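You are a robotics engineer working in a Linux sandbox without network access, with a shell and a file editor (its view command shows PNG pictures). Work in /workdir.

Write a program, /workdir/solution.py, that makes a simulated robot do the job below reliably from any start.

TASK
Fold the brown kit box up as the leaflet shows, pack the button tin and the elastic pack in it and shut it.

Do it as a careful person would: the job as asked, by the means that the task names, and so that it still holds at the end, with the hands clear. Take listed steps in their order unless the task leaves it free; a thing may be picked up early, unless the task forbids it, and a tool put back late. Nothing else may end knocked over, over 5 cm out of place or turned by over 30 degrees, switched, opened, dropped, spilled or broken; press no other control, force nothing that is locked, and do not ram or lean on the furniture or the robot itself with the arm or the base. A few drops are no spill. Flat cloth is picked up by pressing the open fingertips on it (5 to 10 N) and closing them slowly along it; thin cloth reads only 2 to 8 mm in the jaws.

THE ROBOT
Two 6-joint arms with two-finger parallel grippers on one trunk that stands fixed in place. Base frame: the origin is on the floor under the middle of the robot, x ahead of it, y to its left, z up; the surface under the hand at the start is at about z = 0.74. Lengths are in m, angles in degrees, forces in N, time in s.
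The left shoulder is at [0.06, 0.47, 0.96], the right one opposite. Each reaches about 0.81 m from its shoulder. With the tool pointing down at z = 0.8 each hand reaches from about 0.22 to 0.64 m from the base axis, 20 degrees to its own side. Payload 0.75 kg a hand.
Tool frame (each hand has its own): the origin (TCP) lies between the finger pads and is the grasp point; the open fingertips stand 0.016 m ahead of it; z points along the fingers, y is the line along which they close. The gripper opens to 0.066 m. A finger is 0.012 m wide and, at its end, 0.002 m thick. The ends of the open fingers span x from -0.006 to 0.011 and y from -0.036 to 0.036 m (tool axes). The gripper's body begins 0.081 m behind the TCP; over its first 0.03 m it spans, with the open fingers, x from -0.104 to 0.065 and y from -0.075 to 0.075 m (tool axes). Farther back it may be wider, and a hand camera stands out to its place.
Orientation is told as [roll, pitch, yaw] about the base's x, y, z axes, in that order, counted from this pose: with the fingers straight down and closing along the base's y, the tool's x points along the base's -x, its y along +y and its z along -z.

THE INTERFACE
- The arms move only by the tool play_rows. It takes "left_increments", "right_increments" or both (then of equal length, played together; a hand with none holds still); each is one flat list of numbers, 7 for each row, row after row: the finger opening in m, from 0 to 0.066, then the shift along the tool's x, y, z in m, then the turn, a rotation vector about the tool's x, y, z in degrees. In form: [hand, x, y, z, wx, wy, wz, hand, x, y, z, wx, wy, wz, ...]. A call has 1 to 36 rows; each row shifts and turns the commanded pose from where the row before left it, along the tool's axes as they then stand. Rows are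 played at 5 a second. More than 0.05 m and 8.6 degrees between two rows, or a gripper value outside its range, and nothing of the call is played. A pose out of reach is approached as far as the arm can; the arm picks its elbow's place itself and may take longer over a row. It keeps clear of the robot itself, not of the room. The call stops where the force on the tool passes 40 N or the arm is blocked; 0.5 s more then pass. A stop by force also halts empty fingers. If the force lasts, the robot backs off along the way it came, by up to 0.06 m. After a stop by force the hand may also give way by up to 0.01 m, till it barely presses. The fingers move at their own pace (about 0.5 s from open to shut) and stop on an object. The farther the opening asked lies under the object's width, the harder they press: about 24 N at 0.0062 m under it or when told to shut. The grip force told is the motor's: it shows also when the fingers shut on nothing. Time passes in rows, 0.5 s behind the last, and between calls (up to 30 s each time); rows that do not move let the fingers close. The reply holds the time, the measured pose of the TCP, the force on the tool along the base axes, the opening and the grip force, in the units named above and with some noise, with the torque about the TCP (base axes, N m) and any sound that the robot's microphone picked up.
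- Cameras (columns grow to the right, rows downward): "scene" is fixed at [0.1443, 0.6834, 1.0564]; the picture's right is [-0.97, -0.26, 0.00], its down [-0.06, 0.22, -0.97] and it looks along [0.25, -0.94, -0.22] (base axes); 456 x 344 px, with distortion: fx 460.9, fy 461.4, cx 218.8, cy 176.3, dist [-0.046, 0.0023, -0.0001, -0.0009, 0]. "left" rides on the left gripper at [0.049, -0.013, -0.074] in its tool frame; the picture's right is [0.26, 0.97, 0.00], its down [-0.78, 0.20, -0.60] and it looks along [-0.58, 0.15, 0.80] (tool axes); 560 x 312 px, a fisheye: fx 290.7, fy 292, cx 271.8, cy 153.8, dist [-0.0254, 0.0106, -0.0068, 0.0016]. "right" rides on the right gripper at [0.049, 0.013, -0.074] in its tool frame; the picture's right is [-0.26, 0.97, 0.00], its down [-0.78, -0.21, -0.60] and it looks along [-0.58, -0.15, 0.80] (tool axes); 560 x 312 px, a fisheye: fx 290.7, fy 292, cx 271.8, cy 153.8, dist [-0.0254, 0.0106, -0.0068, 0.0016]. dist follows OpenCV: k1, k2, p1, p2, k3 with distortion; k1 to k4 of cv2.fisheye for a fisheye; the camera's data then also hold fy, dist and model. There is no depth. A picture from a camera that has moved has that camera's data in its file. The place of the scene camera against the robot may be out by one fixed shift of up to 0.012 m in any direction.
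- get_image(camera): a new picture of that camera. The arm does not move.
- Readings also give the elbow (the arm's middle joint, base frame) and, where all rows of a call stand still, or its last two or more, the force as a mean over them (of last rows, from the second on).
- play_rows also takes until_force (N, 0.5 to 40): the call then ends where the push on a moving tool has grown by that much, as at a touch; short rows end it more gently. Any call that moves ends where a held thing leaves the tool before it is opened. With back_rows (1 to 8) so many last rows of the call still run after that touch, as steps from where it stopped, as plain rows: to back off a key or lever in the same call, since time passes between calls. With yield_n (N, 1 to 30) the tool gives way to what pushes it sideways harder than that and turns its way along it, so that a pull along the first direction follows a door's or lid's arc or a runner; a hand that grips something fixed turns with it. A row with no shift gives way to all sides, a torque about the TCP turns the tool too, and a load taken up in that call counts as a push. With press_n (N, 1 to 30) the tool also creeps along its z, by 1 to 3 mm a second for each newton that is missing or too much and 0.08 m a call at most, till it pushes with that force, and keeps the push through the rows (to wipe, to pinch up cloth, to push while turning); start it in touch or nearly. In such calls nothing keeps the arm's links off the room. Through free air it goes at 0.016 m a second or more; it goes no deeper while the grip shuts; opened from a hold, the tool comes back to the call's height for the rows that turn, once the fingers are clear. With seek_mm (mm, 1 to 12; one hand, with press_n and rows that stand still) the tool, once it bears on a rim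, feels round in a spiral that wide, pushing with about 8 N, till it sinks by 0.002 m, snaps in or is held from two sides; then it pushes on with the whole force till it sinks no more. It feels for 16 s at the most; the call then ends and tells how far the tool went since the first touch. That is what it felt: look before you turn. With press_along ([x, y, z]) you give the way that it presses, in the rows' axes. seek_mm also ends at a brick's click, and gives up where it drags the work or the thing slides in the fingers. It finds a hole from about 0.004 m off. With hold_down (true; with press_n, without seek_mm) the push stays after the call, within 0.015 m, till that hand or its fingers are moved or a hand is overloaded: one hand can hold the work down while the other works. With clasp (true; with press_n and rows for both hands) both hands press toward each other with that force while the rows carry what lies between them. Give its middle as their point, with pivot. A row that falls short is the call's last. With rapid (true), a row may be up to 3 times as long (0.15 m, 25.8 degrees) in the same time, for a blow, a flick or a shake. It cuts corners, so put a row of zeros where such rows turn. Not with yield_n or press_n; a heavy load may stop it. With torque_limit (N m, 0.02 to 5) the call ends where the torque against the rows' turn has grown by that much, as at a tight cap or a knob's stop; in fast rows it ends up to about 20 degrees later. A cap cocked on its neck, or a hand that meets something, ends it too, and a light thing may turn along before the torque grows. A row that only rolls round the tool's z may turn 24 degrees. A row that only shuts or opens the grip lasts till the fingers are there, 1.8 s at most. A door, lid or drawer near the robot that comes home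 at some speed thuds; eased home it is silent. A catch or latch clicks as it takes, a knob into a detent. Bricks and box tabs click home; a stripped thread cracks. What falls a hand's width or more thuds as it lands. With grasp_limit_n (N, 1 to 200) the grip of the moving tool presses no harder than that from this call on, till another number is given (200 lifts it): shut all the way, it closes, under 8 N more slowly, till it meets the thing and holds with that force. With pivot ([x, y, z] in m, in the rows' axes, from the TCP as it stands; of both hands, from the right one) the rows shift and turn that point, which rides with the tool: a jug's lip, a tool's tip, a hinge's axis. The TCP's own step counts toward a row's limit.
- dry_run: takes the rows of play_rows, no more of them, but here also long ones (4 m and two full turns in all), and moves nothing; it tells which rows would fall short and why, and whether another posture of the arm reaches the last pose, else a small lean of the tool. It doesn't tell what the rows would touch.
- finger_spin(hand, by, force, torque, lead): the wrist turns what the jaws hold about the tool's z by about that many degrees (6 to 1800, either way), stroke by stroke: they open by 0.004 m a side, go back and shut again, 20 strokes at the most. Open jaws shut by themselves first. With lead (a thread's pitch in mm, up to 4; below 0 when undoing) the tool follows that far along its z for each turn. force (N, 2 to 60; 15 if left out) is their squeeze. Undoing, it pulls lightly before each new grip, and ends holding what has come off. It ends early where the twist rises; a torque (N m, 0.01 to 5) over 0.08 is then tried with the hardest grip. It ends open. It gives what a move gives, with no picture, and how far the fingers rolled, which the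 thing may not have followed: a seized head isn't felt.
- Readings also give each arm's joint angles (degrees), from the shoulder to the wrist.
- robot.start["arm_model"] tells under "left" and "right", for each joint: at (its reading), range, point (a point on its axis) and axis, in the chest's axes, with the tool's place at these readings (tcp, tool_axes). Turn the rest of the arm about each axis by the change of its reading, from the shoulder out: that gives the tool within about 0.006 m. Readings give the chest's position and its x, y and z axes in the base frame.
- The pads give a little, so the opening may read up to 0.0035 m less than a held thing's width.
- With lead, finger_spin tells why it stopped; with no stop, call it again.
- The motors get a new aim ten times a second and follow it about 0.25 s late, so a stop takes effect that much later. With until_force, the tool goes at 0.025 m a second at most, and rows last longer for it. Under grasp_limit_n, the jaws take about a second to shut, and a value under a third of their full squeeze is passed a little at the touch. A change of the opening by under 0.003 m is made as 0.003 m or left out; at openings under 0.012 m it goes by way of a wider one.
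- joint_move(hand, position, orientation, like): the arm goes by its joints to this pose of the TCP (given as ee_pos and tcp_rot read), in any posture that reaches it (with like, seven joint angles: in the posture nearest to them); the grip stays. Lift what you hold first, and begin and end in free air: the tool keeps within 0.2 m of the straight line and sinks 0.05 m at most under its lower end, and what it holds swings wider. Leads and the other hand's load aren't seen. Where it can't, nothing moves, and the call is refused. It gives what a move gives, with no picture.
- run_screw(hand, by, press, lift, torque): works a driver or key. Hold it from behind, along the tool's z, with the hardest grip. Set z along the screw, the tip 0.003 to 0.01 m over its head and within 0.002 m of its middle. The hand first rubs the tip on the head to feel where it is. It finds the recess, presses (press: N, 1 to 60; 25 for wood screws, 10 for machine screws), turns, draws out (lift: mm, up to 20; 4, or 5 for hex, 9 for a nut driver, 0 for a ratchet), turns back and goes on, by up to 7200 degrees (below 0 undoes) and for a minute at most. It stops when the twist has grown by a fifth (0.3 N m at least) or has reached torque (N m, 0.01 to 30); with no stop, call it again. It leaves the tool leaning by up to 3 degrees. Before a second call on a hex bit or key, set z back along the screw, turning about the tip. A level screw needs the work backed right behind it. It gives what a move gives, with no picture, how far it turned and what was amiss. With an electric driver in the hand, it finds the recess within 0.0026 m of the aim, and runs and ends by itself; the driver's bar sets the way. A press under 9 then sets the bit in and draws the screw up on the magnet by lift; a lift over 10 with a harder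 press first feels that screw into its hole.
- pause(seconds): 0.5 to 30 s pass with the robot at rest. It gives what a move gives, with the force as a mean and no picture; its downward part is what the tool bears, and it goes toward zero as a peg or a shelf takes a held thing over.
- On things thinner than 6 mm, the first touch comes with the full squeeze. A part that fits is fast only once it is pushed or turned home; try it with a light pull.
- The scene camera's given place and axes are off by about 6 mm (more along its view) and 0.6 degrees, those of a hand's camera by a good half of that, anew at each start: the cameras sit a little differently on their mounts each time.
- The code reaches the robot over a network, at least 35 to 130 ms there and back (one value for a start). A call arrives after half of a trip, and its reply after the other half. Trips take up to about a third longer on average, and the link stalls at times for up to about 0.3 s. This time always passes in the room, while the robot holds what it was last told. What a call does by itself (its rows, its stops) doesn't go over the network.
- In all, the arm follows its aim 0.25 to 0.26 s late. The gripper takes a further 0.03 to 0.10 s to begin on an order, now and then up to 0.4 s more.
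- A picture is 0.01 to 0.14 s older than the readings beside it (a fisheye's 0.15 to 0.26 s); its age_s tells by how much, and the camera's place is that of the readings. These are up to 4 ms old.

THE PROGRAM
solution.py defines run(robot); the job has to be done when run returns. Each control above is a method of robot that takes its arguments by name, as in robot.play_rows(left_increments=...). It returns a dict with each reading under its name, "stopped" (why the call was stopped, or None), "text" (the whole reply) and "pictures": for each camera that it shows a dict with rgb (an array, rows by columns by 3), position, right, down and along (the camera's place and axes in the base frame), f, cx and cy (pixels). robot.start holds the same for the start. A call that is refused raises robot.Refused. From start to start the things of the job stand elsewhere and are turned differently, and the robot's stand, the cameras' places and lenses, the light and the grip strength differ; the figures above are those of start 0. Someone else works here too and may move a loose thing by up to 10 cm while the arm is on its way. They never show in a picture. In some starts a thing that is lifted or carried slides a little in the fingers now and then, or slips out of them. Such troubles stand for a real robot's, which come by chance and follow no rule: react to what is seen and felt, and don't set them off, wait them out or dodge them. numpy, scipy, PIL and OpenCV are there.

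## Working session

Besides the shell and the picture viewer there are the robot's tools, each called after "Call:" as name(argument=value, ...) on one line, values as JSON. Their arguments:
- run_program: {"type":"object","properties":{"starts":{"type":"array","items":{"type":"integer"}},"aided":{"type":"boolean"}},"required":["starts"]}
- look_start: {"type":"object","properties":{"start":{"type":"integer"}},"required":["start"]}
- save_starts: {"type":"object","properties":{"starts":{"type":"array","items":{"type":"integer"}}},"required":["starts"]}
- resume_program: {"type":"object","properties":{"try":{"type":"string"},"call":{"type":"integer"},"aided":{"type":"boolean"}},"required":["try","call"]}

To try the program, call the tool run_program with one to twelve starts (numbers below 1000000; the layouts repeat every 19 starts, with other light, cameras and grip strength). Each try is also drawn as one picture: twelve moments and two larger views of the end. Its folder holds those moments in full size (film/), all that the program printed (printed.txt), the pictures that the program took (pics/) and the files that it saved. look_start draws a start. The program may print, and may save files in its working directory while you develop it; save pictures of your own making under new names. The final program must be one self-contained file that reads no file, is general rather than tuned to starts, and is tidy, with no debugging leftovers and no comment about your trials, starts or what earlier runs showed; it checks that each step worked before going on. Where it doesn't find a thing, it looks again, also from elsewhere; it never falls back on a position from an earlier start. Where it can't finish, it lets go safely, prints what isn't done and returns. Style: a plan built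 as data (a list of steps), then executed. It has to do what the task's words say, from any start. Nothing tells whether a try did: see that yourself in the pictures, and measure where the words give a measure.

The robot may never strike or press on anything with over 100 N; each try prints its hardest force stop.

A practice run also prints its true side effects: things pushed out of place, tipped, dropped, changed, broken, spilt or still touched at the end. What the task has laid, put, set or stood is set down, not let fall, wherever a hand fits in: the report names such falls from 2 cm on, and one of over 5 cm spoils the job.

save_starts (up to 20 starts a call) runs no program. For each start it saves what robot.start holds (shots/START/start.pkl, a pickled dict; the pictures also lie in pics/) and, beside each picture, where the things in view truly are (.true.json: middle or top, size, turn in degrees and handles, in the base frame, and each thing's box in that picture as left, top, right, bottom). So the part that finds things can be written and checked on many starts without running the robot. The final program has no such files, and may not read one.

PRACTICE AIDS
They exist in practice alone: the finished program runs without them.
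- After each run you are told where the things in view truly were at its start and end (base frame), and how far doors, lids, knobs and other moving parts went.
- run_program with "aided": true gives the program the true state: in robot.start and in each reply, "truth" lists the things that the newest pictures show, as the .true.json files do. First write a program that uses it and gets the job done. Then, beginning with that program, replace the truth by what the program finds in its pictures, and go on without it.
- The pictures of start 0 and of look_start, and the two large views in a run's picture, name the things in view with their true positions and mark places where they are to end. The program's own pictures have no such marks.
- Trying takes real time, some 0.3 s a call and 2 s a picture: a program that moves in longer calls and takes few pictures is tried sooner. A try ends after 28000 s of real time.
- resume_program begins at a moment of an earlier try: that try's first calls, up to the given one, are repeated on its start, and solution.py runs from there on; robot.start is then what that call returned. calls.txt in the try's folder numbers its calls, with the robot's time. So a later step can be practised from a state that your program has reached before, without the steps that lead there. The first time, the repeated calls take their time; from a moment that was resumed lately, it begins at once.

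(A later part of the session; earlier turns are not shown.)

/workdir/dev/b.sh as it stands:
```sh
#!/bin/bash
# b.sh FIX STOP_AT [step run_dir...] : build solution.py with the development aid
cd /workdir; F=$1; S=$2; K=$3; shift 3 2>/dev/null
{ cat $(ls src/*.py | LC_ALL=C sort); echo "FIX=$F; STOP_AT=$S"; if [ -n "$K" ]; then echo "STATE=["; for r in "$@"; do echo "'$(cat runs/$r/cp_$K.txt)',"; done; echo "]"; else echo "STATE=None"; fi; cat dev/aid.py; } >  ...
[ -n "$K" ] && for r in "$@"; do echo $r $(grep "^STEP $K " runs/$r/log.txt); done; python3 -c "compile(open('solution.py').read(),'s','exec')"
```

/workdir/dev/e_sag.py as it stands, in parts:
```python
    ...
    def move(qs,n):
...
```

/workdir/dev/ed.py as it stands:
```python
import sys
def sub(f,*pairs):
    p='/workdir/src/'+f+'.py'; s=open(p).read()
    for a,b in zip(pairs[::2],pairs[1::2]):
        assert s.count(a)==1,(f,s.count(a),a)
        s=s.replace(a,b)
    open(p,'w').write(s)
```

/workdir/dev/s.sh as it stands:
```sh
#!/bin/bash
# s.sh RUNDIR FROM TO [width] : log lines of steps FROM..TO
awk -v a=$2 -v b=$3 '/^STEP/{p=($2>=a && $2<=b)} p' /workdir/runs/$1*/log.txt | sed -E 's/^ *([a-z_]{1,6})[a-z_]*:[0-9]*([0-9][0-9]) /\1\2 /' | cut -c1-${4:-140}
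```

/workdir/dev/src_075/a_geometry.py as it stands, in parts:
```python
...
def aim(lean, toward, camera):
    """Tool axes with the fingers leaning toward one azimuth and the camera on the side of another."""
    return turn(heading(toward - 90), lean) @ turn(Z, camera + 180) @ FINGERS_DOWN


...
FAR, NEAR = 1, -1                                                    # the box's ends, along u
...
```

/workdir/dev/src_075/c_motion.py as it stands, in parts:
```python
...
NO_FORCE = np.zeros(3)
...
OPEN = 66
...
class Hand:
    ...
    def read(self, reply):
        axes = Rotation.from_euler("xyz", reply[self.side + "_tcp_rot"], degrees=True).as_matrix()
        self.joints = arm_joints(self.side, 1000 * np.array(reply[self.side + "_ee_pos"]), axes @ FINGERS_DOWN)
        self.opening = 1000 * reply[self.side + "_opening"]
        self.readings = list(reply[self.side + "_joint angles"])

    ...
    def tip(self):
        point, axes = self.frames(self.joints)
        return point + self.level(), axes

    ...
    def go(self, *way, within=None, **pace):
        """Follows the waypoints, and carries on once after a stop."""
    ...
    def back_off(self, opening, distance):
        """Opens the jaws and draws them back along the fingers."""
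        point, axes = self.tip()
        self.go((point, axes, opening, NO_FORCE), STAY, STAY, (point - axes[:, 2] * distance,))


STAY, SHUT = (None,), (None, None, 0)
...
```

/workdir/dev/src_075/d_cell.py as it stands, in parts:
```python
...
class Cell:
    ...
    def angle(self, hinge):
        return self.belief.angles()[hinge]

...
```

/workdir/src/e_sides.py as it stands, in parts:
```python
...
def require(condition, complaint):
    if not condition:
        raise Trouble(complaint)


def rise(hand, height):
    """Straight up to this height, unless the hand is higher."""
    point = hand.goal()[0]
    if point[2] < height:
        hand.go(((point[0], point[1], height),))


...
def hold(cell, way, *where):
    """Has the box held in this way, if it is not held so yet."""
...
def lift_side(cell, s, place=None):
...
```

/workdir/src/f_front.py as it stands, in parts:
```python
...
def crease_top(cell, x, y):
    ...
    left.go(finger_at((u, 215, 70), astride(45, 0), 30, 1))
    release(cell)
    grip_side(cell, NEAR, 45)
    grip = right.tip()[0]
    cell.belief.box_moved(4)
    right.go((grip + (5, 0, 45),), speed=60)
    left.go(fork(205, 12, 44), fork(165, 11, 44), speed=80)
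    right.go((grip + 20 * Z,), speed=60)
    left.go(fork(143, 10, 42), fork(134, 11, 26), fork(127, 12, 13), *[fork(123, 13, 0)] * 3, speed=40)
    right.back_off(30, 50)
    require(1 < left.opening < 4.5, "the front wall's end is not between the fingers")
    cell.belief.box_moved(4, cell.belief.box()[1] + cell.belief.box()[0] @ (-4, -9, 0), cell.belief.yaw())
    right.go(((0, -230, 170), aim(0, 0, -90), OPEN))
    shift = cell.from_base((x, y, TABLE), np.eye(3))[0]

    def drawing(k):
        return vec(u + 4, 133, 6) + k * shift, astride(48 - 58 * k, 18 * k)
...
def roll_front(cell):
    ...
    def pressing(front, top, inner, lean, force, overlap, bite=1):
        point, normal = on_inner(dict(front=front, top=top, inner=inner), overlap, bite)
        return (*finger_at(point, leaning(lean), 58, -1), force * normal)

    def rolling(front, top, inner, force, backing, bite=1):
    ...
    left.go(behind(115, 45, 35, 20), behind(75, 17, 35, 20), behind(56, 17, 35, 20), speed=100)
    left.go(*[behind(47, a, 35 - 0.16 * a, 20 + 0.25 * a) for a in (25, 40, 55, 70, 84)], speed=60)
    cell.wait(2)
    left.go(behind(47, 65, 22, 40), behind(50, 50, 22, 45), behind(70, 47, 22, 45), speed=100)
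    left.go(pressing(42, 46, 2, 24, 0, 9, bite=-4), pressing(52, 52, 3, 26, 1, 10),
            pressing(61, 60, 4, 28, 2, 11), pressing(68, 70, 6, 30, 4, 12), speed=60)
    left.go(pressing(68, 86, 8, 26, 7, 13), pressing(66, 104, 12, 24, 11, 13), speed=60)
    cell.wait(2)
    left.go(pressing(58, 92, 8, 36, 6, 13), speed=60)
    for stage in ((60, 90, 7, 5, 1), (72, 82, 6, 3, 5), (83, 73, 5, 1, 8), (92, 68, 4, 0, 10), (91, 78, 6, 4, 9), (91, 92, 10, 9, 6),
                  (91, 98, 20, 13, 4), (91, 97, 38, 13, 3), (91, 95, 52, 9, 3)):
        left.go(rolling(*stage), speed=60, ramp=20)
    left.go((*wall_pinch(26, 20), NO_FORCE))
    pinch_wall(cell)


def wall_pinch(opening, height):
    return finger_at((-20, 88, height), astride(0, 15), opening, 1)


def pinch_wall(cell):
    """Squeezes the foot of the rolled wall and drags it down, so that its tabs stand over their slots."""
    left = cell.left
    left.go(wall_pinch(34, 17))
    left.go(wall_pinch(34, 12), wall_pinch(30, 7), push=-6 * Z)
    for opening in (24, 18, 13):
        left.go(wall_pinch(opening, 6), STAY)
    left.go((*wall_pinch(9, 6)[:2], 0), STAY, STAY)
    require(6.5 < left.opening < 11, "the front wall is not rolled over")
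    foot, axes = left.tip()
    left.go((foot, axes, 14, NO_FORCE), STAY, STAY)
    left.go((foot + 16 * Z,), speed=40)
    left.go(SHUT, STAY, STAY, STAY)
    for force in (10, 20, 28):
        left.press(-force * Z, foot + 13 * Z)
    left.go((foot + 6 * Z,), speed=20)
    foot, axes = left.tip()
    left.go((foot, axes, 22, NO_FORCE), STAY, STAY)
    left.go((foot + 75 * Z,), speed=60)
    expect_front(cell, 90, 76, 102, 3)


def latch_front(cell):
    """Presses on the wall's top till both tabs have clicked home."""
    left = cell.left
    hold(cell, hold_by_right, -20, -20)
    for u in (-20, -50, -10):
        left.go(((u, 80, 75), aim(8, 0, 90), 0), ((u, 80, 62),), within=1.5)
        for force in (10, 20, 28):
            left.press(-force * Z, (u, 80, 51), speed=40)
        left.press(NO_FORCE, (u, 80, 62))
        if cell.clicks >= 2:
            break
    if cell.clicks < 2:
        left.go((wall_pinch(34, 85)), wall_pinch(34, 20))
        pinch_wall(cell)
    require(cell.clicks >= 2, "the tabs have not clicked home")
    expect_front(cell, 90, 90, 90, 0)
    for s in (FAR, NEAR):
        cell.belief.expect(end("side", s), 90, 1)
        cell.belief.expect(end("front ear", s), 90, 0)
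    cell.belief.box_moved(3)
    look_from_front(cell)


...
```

```bash
cd /workdir; dev/s.sh 080 13 14 | sed -n '8,30p' | cut -c6-
```

```text
f13 l [-21 97 38] e [-1 2 3] f [0 4 14] g58.2 sF=90 F=58 feF=92 T=100 sN=90 I=10 feN=92
feF=96 feN=96
f15 l [-22 104 36] e [-2 3 -7] f [6 -9 -3] g57.6 sF=88 F=50 feF=86 I=7 feN=88
f18 l [-22 91 47] e [-2 -1 -1] f [-3 2 4] g41.4 F=62 T=85 I=5
f18 l [-21 81 51] e [-1 -3 2] f [-6 11 2] g41.7 F=78 feF=88 T=70 I=3
f18 l [-21 71 54] e [-1 -5 4] f [-4 12 2] g46.5 F=88 T=59 feN=90
f18 l [-19 66 53] e [1 -2 4] f [-9 24 5] g47.4 F=91 feF=95 T=61 feN=95
f18 l [-19 65 50] e [1 -3 4] f [-8 21 7] g45.9 box 352 -143 2 feF=98 T=70 feN=98
f18 l [-19 68 36] e [1 0 -4] f [-5 13 4] g41.7 sF=90 feF=91 T=97 I=8 feN=90
f18 l [-21 79 20] e [-1 9 -11] f [2 -3 6] g38.4 feF=90 I=45
f18 l [-22 84 16] e [-2 11 -9] f [4 -14 7] g33.9 I=60
f18 l [-21 82 16] e [-1 7 -5] f [6 -18 -3] g28.2 F=89 I=63
f19 l [-20 75 24] e [0 0 4] f [-7 17 4] g26.4 T=95 I=51
_30 l [-19 70 23] e [1 -1 6] f [-8 20 5] g34.5 T=89 I=45
stopped in row 4 (left hand): the held thing left the tool; the comman
stopped in row 4 (left hand): the held thing left the tool; the commanded pose is now the measured one
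right joints allow a turn about the tool's z of: [230.0, -110.0]
_31 l [-17 73 7] e [3 0 0] f [2 -2 7] g28.8 F=90 T=97 I=57
_33 l [-17 75 6] e [3 -1 0] f [2 -5 2] g25.2 I=62
_33 l [-17 76 6] e [3 -3 0] f [8 -17 2] g22.5 F=89 T=90 I=72
_33 l [-18 78 6] e [2 -3 0] f [7 -19 1] g18.3 T=80 I=87
_34 l [-18 79 6] e [2 -4 0] f [6 -18 0] g16.2 T=76 I=94
 roll the front wall over the ears: the front wall is not rolled over
```

```bash
cd /workdir && dev/s.sh 080 13 14 | sed -n '31,42p' | cut -c6-; for r in 075_start13 076 077_start2; do echo $r; dev/s.sh $r 13 13 | grep pinch_ | head -8 | cut -c6-; done
```

```text
_20 r [-16 -13 4] e [-1 2 2] f [-3 -2 0] g0.0 T=72 I=108
_21 r [-20 -35 30] e [-2 0 -2] f [4 5 -7] g14.1 beN=86
_22 r [-20 -35 119] e [-1 0 -1] f [-1 -2 -6] g14.1 box 352 -141 2
_23 r [0 -260 200] e [0 0 0] f [-6 0 -3] g14.1
_20 l [-18 84 6] e [0 0 0] f [1 -4 -2] g8.4
_21 l [-29 86 32] e [-2 2 -8] f [5 -10 -5] g22.5 T=78 I=101
_22 l [-28 84 113] e [-1 0 -7] f [1 0 -5] g22.5
_23 l [0 230 196] e [0 0 -4] f [6 -10 1] g22.5
 Not done: roll the front wall over the ears; click the tabs home; raise the back wall; fold the near wing in; fold the far wing in; fo
 453 sF=90 B=-0 F=90 beF=88 feF=90 T=78 sN=90 I=101 beN=86 feN=90 Lid=0 wF=1 wN=1 Fl=0
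075_start13
_99 l [-20 70 22] e [0 -1 5] f [-2 4 4] g34.4 T=83 I=54
_00 l [-19 72 7] e [1 -1 0] f [2 -2 7] g28.8 box 348 -141 0 T=96 I=59
_02 l [-21 76 4] e [-1 0 -2] f [-2 5 4] g24.6 T=90 I=72
_02 l [-21 77 4] e [-1 -2 -2] f [8 -20 -1] g20.2 T=82 I=83
_02 l [-21 80 4] e [-1 -1 -2] f [4 -11 1] g14.4 T=72 I=101
_03 l [-21 83 4] e [-1 -1 -2] f [6 -16 2] g8.3 T=70 I=110
_06 l [-21 83 6] e [0 0 1] f [-6 16 3] g14.1
_07 l [-23 84 16] e [-2 1 -4] f [0 -1 -5] g14.1
076
_99 l [-18 71 23] e [2 0 6] f [-6 16 5] g34.0 F=89 I=51
_00 l [-17 73 13] e [3 0 6] f [-1 0 4] g31.3 T=93 I=56
_02 l [-17 76 9] e [3 0 3] f [6 -13 4] g23.9 T=97 I=62
_02 l [-17 77 9] e [3 -2 3] f [6 -14 3] g20.2 T=88 I=75
_02 l [-17 79 9] e [3 -3 3] f [7 -16 3] g17.4 T=81 I=86
_03 l [-17 83 10] e [3 0 4] f [2 -1 3] g8.4 T=71 I=109
_06 l [-17 85 10] e [0 2 0] f [3 -5 -2] g14.3 T=79 I=100
_07 l [-18 84 22] e [-1 1 -3] f [2 -2 -6] g14.3
077_start2
_18 l [-19 72 22] e [1 1 5] f [-8 22 5] g32.5 feN=90 I=91 T=50
_19 l [-20 74 0] e [0 1 -7] f [-4 12 4] g28.4 F=88 I=104
_21 l [-20 78 -1] e [0 2 -7] f [7 -18 0] g24.5 box 352 -141 1 I=111 T=52
_21 l [-20 79 -1] e [0 0 -7] f [8 -20 -2] g16.9 F=90 I=118
_21 l [-21 83 0] e [-1 1 -6] f [0 -1 -2] g13.7 I=121 T=54
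_22 l [-22 84 0] e [-2 0 -6] f [7 -19 0] g8.2 T=58
_25 l [-22 84 0] e [0 0 0] f [-2 8 4] g14.4 T=55
_26 l [-27 83 9] e [-5 -1 -7] f [7 -20 -7] g14.5 T=53
```

```bash
cd /workdir && python3 - <<'E'
p='/workdir/src/f_front.py'; s=open(p).read()
a=s.index("    left.go(pressing(58, 92"); b=s.index("def wall_pinch")
s=s[:a]+'''    for stage in ((60, 92, 7, 5, 1), (72, 84, 6, 3, 3), (83, 75, 5, 1, 5), (90, 70, 4, 0, 5), (90, 80, 6, 4, 4),
                  (90, 92, 10, 8, 3), (90, 98, 22, 11, 2), (90, 97, 48, 8, 2)):
        left.go(rolling(*stage), speed=60, ramp=20)
    pinch_wall(cell)


'''+s[b:]
a=s.index("    left.go(wall_pinch(34, 17))"); b=s.index("    require(6.5 < left.opening < 11, \"the front wall is not rolled")
s=s[:a]+'''    left.go((*wall_pinch(30, 12), -4 * Z), wall_pinch(28, 7), speed=40)
    left.go(wall_pinch(22, 6), STAY, (*wall_pinch(16, 7), NO_FORCE), STAY)
    point, axes, _ = wall_pinch(9, 8)
    for pull in (0, 7, -5, 11):
        left.go((point + pull * Y, axes, 0), STAY, STAY, STAY)
        if left.opening < 11:
            break
'''+s[b:]
s=s.replace('left.go((wall_pinch(34, 85)), wall_pinch(34, 20))','left.go(wall_pinch(34, 85), wall_pinch(34, 20))')
open(p,'w').write(s)
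E
dev/b.sh 0 15 11 077_start0 077_start5 077_start8 077_start2
```

```text
077_start0 STEP 11 crease the top of the front wall call 225 t 322
077_start5 STEP 11 crease the top of the front wall call 272 t 359
077_start8 STEP 11 crease the top of the front wall call 225 t 306
077_start2 STEP 11 crease the top of the front wall call 226 t 311
```

Call:
resume_program(try="077_start8", call=225, aided=true)

```text
start 8: the program ran to its end; ended at 439 s after 115 calls; force stops 0; side effects: kit box is still touched; picture: runs/081_start8/film.png
truly, at the start (base frame, m): brown kit box middle [0.327, -0.126, 0.741], turned -172.0 degrees; button tin middle [0.38, 0.261, 0.755], turned 176.0 degrees; brown kit box inside top [0.327, -0.128, 0.743], turned -172.0 degrees; elastic pack middle [0.368, 0.178, 0.755], turned 167.0 degrees; brown kit box left side middle [0.447, -0.11, 0.741], turned to 0.0 degrees (shut 90.0, open 0.0); brown kit box back wall middle [0.341, -0.236, 0.741], turned to -0.0 degrees (shut 90.0, open 0.0); brown kit box left back ear middle [0.461, -0.219, 0.741], turned to 0.0 degrees (shut 90.0, open 0.0); brown kit box front wall middle [0.312, -0.016, 0.741], turned to -0.0 degrees (shut 90.0, open 0.0); brown kit box left front ear middle [0.431, 0.002, 0.741], turned to -0.0 degrees (shut 90.0, open 0.0); brown kit box right side middle [0.206, -0.142, 0.741], turned to 0.0 degrees (shut 90.0, open 0.0); brown kit box wall top middle [0.308, 0.012, 0.741], turned to -0.0 degrees (shut 90.0, open 0.0); brown kit box right back ear middle [0.221, -0.252, 0.741], turned to 0.0 degrees (shut 90.0, open 0.0); brown kit box lid middle [0.356, -0.341, 0.741], turned to 0.0 degrees (shut 90.0, open 0.0); brown kit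 box left lid wing middle [0.466, -0.33, 0.741], turned to 0.0 degrees (shut 90.0, open 0.0); notions tray middle [0.374, 0.22, 0.746], turned 172.0 degrees; brown kit box inner wall middle [0.304, 0.039, 0.741], turned to -0.0 degrees (shut 90.0, open 0.0)
truly, at the end (base frame, m): brown kit box middle [0.348, -0.143, 0.741], turned 180.0 degrees; button tin middle [0.38, 0.261, 0.755], turned 176.0 degrees; brown kit box inside top [0.348, -0.145, 0.743], turned 180.0 degrees; elastic pack middle [0.368, 0.178, 0.755], turned 167.0 degrees; brown kit box right back ear middle [0.279, -0.227, 0.766], turned to 88.6 degrees (shut 90.0, open 0.0); brown kit box right side middle [0.252, -0.143, 0.766], turned to 90.4 degrees (shut 90.0, open 0.0); brown kit box back wall middle [0.348, -0.254, 0.742], turned to 0.2 degrees (shut 90.0, open 0.0); brown kit box left back ear middle [0.417, -0.227, 0.766], turned to 88.5 degrees (shut 90.0, open 0.0); brown kit box inner wall middle [0.348, -0.063, 0.766], turned to 89.0 degrees (shut 90.0, open 0.0); brown kit box front wall middle [0.349, -0.056, 0.766], turned to 89.4 degrees (shut 90.0, open 0.0); brown kit box wall top middle [0.348, -0.06, 0.791], turned to 90.2 degrees (shut 90.0, open 0.0); brown kit box left side middle [0.445, -0.144, 0.766], turned to 89.7 degrees (shut 90.0, open 0.0); brown kit box right front ear middle [0.281, -0.059, 0.766], turned to 89.6 degrees (shut 90.0, open 0.0); brown kit box lid middle [0.347, -0.36, 0.742], turned to -0.2 degrees (shut 90.0, open 0.0); brown kit box right lid wing middle [0.236, -0.363, 0.742], turned to 0.5 degrees (shut 90.0, open 0.0); brown kit box left lid wing middle [0.458, -0.364, 0.742], turned to 0.8 degrees (shut 90.0, open 0.0)
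truly, parts that move: brown kit box left side turns from 90 (shut) to 0 (open) degrees: 0 at the start, 0 to 147.9 on the way, 89.7 at the end; brown kit box back wall turns from 90 (shut) to 0 (open) degrees: -0 at the start, -1.1 to 1.1 on the way, 0.2 at the end; brown kit box left back ear turns from 90 (shut) to 0 (open) degrees: 0 at the start, -32.7 to 152.5 on the way, 88.5 at the end; brown kit box front wall turns from 90 (shut) to 0 (open) degrees: -0 at the start, -0 to 90.5 on the way, 89.4 at the end; brown kit box left front ear turns from 90 (shut) to 0 (open) degrees: -0 at the start, -32.7 to 147.9 on the way, 89.6 at the end; brown kit box right side turns from 90 (shut) to 0 (open) degrees: 0 at the start, 0 to 152.5 on the way, 90.4 at the end; brown kit box wall top turns from 90 (shut) to 0 (open) degrees: -0 at the start, -0 to 101.6 on the way, 90.2 at the end; brown kit box right back ear turns from 90 (shut) to 0 (open) degrees: 0 at the start, -51.4 to 155.9 on the way, 88.6 at the end
```

```bash
cd /workdir; dev/s.sh 081 11 14 | grep -E "^(crease(45|56)|raise_7|roll_f|pinch|latch|HEARD|PRINT|LOOK|STOP)" | cut -c5-110
```

```text
 0 l ok 290 321 err [1.6 -0.3 -0.3]
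se45 l [-40 122 19] e [5 -1 6] f [-6 9 9] g3.6 box 371 -200 -2 tilt 4 F=20 T=17 I=1
se56 l [-65 187 9] e [0 -2 3] f [-4 10 6] g2.3 box 347 -146 0 tilt 6 F=5 T=92 I=3
e_71 l [-41 116 36] e [0 4 -6] f [-5 14 -4] g2.2 F=48 T=47 I=1
e_73 l [-41 142 90] e [0 1 -4] f [3 -13 -4] g30.2 F=23 T=52
 1 l ok 238 278 err [1.8 -0.2 -0.7] F 26/23~2 feF 87/84~0 I 4/1~6 T 45/52~6
_f07 l [-18 148 14] e [2 -1 2] f [-6 8 3] g19.8
_f08 l [-16 116 38] e [4 5 -3] f [-6 12 0] g40.4 F=80 feF=87 feN=88
_f10 l [-21 156 43] e [-1 1 -2] f [5 -8 -4] g45.5 F=42 feF=84 feN=84
_f11 l [-20 99 58] e [0 0 0] f [-4 10 4] g58.4 F=61 T=76 I=4
_f13 l [-20 96 39] e [0 2 4] f [-2 6 14] g58.9 sF=89 F=56 feF=96 sN=90 T=102 I=10 feN=91
_f17 l [-21 94 40] e [-1 1 -6] f [5 -8 -4] g41.9 feF=86 T=96 I=6 feN=88
_f17 l [-21 83 47] e [-1 0 -1] f [-3 10 3] g41.7 sF=87 F=73 feF=88 T=78 I=4
_f17 l [-20 73 52] e [0 -2 2] f [-4 10 2] g45.1 F=86 T=65 I=2
_f17 l [-20 68 52] e [0 -2 3] f [-6 15 3] g45.4 F=90 feF=92 T=62 feN=90
_f17 l [-19 66 48] e [1 -3 2] f [-4 12 4] g45.2 T=74
_f17 l [-21 69 39] e [-1 0 -2] f [-4 9 5] g41.3 sF=90 F=86 feF=89 T=95 I=9
_f17 l [-22 75 26] e [-2 4 -5] f [3 -6 5] g38.2 T=92 I=39
_f17 l [-22 82 17] e [-2 6 -5] f [2 -9 5] g28.7 F=89 T=98 I=61
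h_28 l [-21 74 8] e [-1 0 1] f [-3 3 5] g28.6
h_29 l [-21 77 6] e [-1 -3 -1] f [3 -13 1] g19.0 T=82 I=84
h_32 l [-21 82 7] e [-1 -1 -1] f [4 -12 -4] g8.2 T=71 I=109
h_37 l [-21 82 7] e [0 0 0] f [-3 7 2] g14.2
h_38 l [-21 82 22] e [1 0 -2] f [3 -8 -5] g14.2
h_39 l [-21 82 22] e [1 0 -1] f [6 -12 0] g8.2
h_41 l [-20 82 22] e [1 0 2] f [4 -9 12] g8.2
h_41 l [-20 82 22] e [1 0 2] f [-2 6 20] g8.2
h_41 l [-20 82 22] e [1 0 1] f [-1 4 26] g8.3
D heard: click, click
h_42 l [-20 82 21] e [1 0 7] f [3 -7 34] g8.5 T=80 I=100
h_44 l [-20 82 17] e [0 -1 -4] f [-1 0 -5] g22.4 T=83 I=96
h_45 l [-20 82 93] e [1 0 -2] f [3 -9 -4] g22.4
h_54 l [-20 79 62] e [0 -1 0] f [8 -16 -1] g0.0
h_56 l [-22 81 48] e [-2 1 -3] f [5 -12 11] g0.0
h_56 l [-22 81 47] e [-2 1 -4] f [6 -11 17] g0.0 T=88 I=91
h_56 l [-22 81 47] e [-2 1 -4] f [-4 11 23] g0.0 T=90 I=89
h_57 l [-22 78 63] e [-2 -2 1] f [1 -2 -3] g0.0
 2 l ok 244 334 err [1.3 -1.7 -0.6]
```

```bash
cd /workdir; sed -i 's/fork(127, 12, 13), \*\[fork(123, 13, 0)\]/fork(128, 12, 13), *[fork(125, 13, 0)]/; s/require(1 < left.opening < 4.5, "the front wall.s end/require(1 < left.opening < 6, "the front wall'"'"'s end/' src/f_front.py; dev/s.sh 077_start5 1 1 120 | grep -v -E "clear|press_|relea" | head -26; dev/s.sh 077_start16 4 4 120 | grep -E "pinch|tilt|LOOK|PRINT|STOP" | head -24
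```

```text
STEP 1 lift the far side call 23 t 24
look_f85 r [-29 -230 172] e [1 0 2] f [6 4 0] g66.0
LOOK 5 r ok 210 241 err [0.9 -0.4 0.2]
pinch_82 r [118 -105 82] e [0 0 2] f [-9 -6 2] g62.0
pinch_83 r [119 -106 11] e [0 -1 1] f [1 1 4] g62.0
pinch_84 r [118 -107 1] e [0 -2 -1] f [0 2 13] g62.0
pinch_85 r [117 -109 1] e [-1 -4 -1] f [0 0 6] g42.2 box 322 -56 -9
pinch_89 r [117 -110 1] e [0 -1 0] f [7 7 -4] g42.2
carry40 r [177 -224 2] e [0 -2 1] f [2 1 2] g42.2 box 347 -195 -1
STOP stopped in row 10 (right hand): the held thing left the tool; the comm
TEXT stopped in row 10 (right hand): the held thing left the tool; the commanded pose is now the measured one
tilt_s01 r [109 -112 20] e [-1 0 -2] f [2 1 4] g0.0 box 375 -194 -2 sF=7
tilt_s03 r [94 -112 45] e [-1 0 -2] f [5 2 -8] g46.2
look_f84 r [94 -113 83] e [-1 -1 -2] f [5 3 -5] g46.2
look_f85 r [-30 -230 171] e [0 0 1] f [6 2 0] g66.0
LOOK 6 r ok 213 240 err [-0.2 -0.7 0.9]
PRINT lift the far side: the side still lies flat
look_f85 r [-29 -229 171] e [1 1 1] f [7 0 1] g66.0
LOOK 7 r ok 228 254 err [1.5 -1.4 0.8]
pinch_82 r [119 -105 81] e [1 0 1] f [-9 -5 0] g62.0
pinch_83 r [119 -105 11] e [0 0 1] f [2 -1 3] g62.0
pinch_84 r [118 -105 2] e [-1 0 0] f [5 2 16] g62.0
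pinch_85 r [117 -106 2] e [-1 -1 0] f [5 2 7] g41.8 box 366 -189 -2 sF=9
pinch_89 r [117 -106 2] e [0 0 0] f [8 3 -2] g41.8
carry40 r [100 -106 2] e [0 -2 0] f [3 1 3] g41.8 box 345 -193 0
tilt_s01 r [110 -108 21] e [0 0 -1] f [3 0 5] g41.8 box 349 -191 -1 sF=58
pinch_82 r [-118 -106 80] e [0 -1 0] f [2 0 4] g61.9
pinch_83 r [-119 -106 10] e [-1 -1 0] f [1 2 3] g61.9
pinch_84 r [-120 -107 1] e [-1 -2 -1] f [0 1 15] g61.9
pinch_85 r [-119 -106 2] e [0 -1 0] f [-7 -5 19] g40.6 box 388 -189 -1 sN=4
pinch_89 r [-118 -106 2] e [0 0 0] f [-5 -1 4] g0.0 box 394 -187 0 sN=0
tilt_s01 r [-111 -107 23] e [0 0 0] f [-6 -3 3] g0.0
tilt_s03 r [-97 -107 46] e [-1 -1 -1] f [-2 0 -5] g46.2
LOOK 9 r ok 239 256 err [-0.8 -2.1 -0.1]
PRINT lift the near side: the side still lies flat
LOOK 10 r ok 241 264 err [0.4 -2.7 0. ]
pinch_82 r [-118 -106 80] e [0 -1 0] f [2 -1 4] g61.9
pinch_83 r [-120 -106 9] e [-1 -1 -1] f [1 1 3] g61.9
pinch_84 r [-120 -107 1] e [-2 -2 -1] f [2 0 10] g62.2
pinch_85 r [-121 -105 2] e [-3 0 0] f [-6 -2 19] g33.6 box 396 -184 0 sN=4
PRINT lift the near side: the ear is not between the fingers
LOOK 11 r ok 252 266 err [-1.4 -1.8 0. ]
pinch_82 r [-119 -105 79] e [0 0 -1] f [3 0 4] g61.9
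pinch_83 r [-120 -106 9] e [-1 -1 -1] f [2 1 4] g61.9
pinch_84 r [-120 -106 0] e [-2 -1 -2] f [1 2 12] g61.9
pinch_85 r [-121 -107 -1] e [-2 -2 -3] f [-4 -2 7] g42.3
pinch_89 r [-121 -107 -1] e [0 0 0] f [-6 -3 5] g42.3
tilt_s01 r [-113 -105 20] e [1 2 1] f [-8 -3 3] g42.3 sN=49
tilt_s03 r [-99 -107 43] e [-1 -1 -1] f [-2 0 -4] g46.2 sN=21
LOOK 12 r ok 246 255 err [0.1 -2.1 0.1]
```

```bash
cd /workdir && python3 - <<'E'
import sys; sys.path.insert(0,'/workdir/dev')
from ed import sub
sub('e_sides','''        return aim(lean, 90 + 90 * s, -90)''','''        return aim(lean + (0, 0, 1.5, -1.5, 3, 0)[cell.attempt % 6], 90 + 90 * s, -90)''',
'''    hold(cell, hold_by_left)
    rest =''','''    if cell.angle(name) < 11:
        lift_side(cell, s)
    hold(cell, hold_by_left)
    rest =''')
sub('d_cell','self.clicks = 0','self.clicks = self.attempt = 0')
sub('i_plan','for _ in range(step.tries):','for cell.attempt in range(step.tries):','(345, -190)), 5)','(345, -190)), 6)','(NEAR,), 5)','(NEAR,), 6)',
'''        hand.go(hand.tip(), push=NO_FORCE)
        hand.back_off(min(OPEN, hand.opening + 14), 35)
        rise(hand, 120)
        hand.go(((0, v, 200), aim(0, 0, np.sign(v) * 90)))
''','''        for move in (lambda: hand.go(hand.tip(), push=NO_FORCE),
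                     lambda: hand.back_off(min(OPEN, hand.opening + 14), 35),
                     lambda: rise(hand, 120),
                     lambda: hand.go(((0, v, 200), aim(0, 0, np.sign(v) * 90)))):
            with suppress(Trouble):
                move()
''','''        except Trouble as trouble:''','''        except (Trouble, cell.robot.Refused) as trouble:''')
sub('a_geometry','from dataclasses','from contextlib import suppress\nfrom dataclasses')
E
dev/b.sh 0 99
```

```text
(no output)
```

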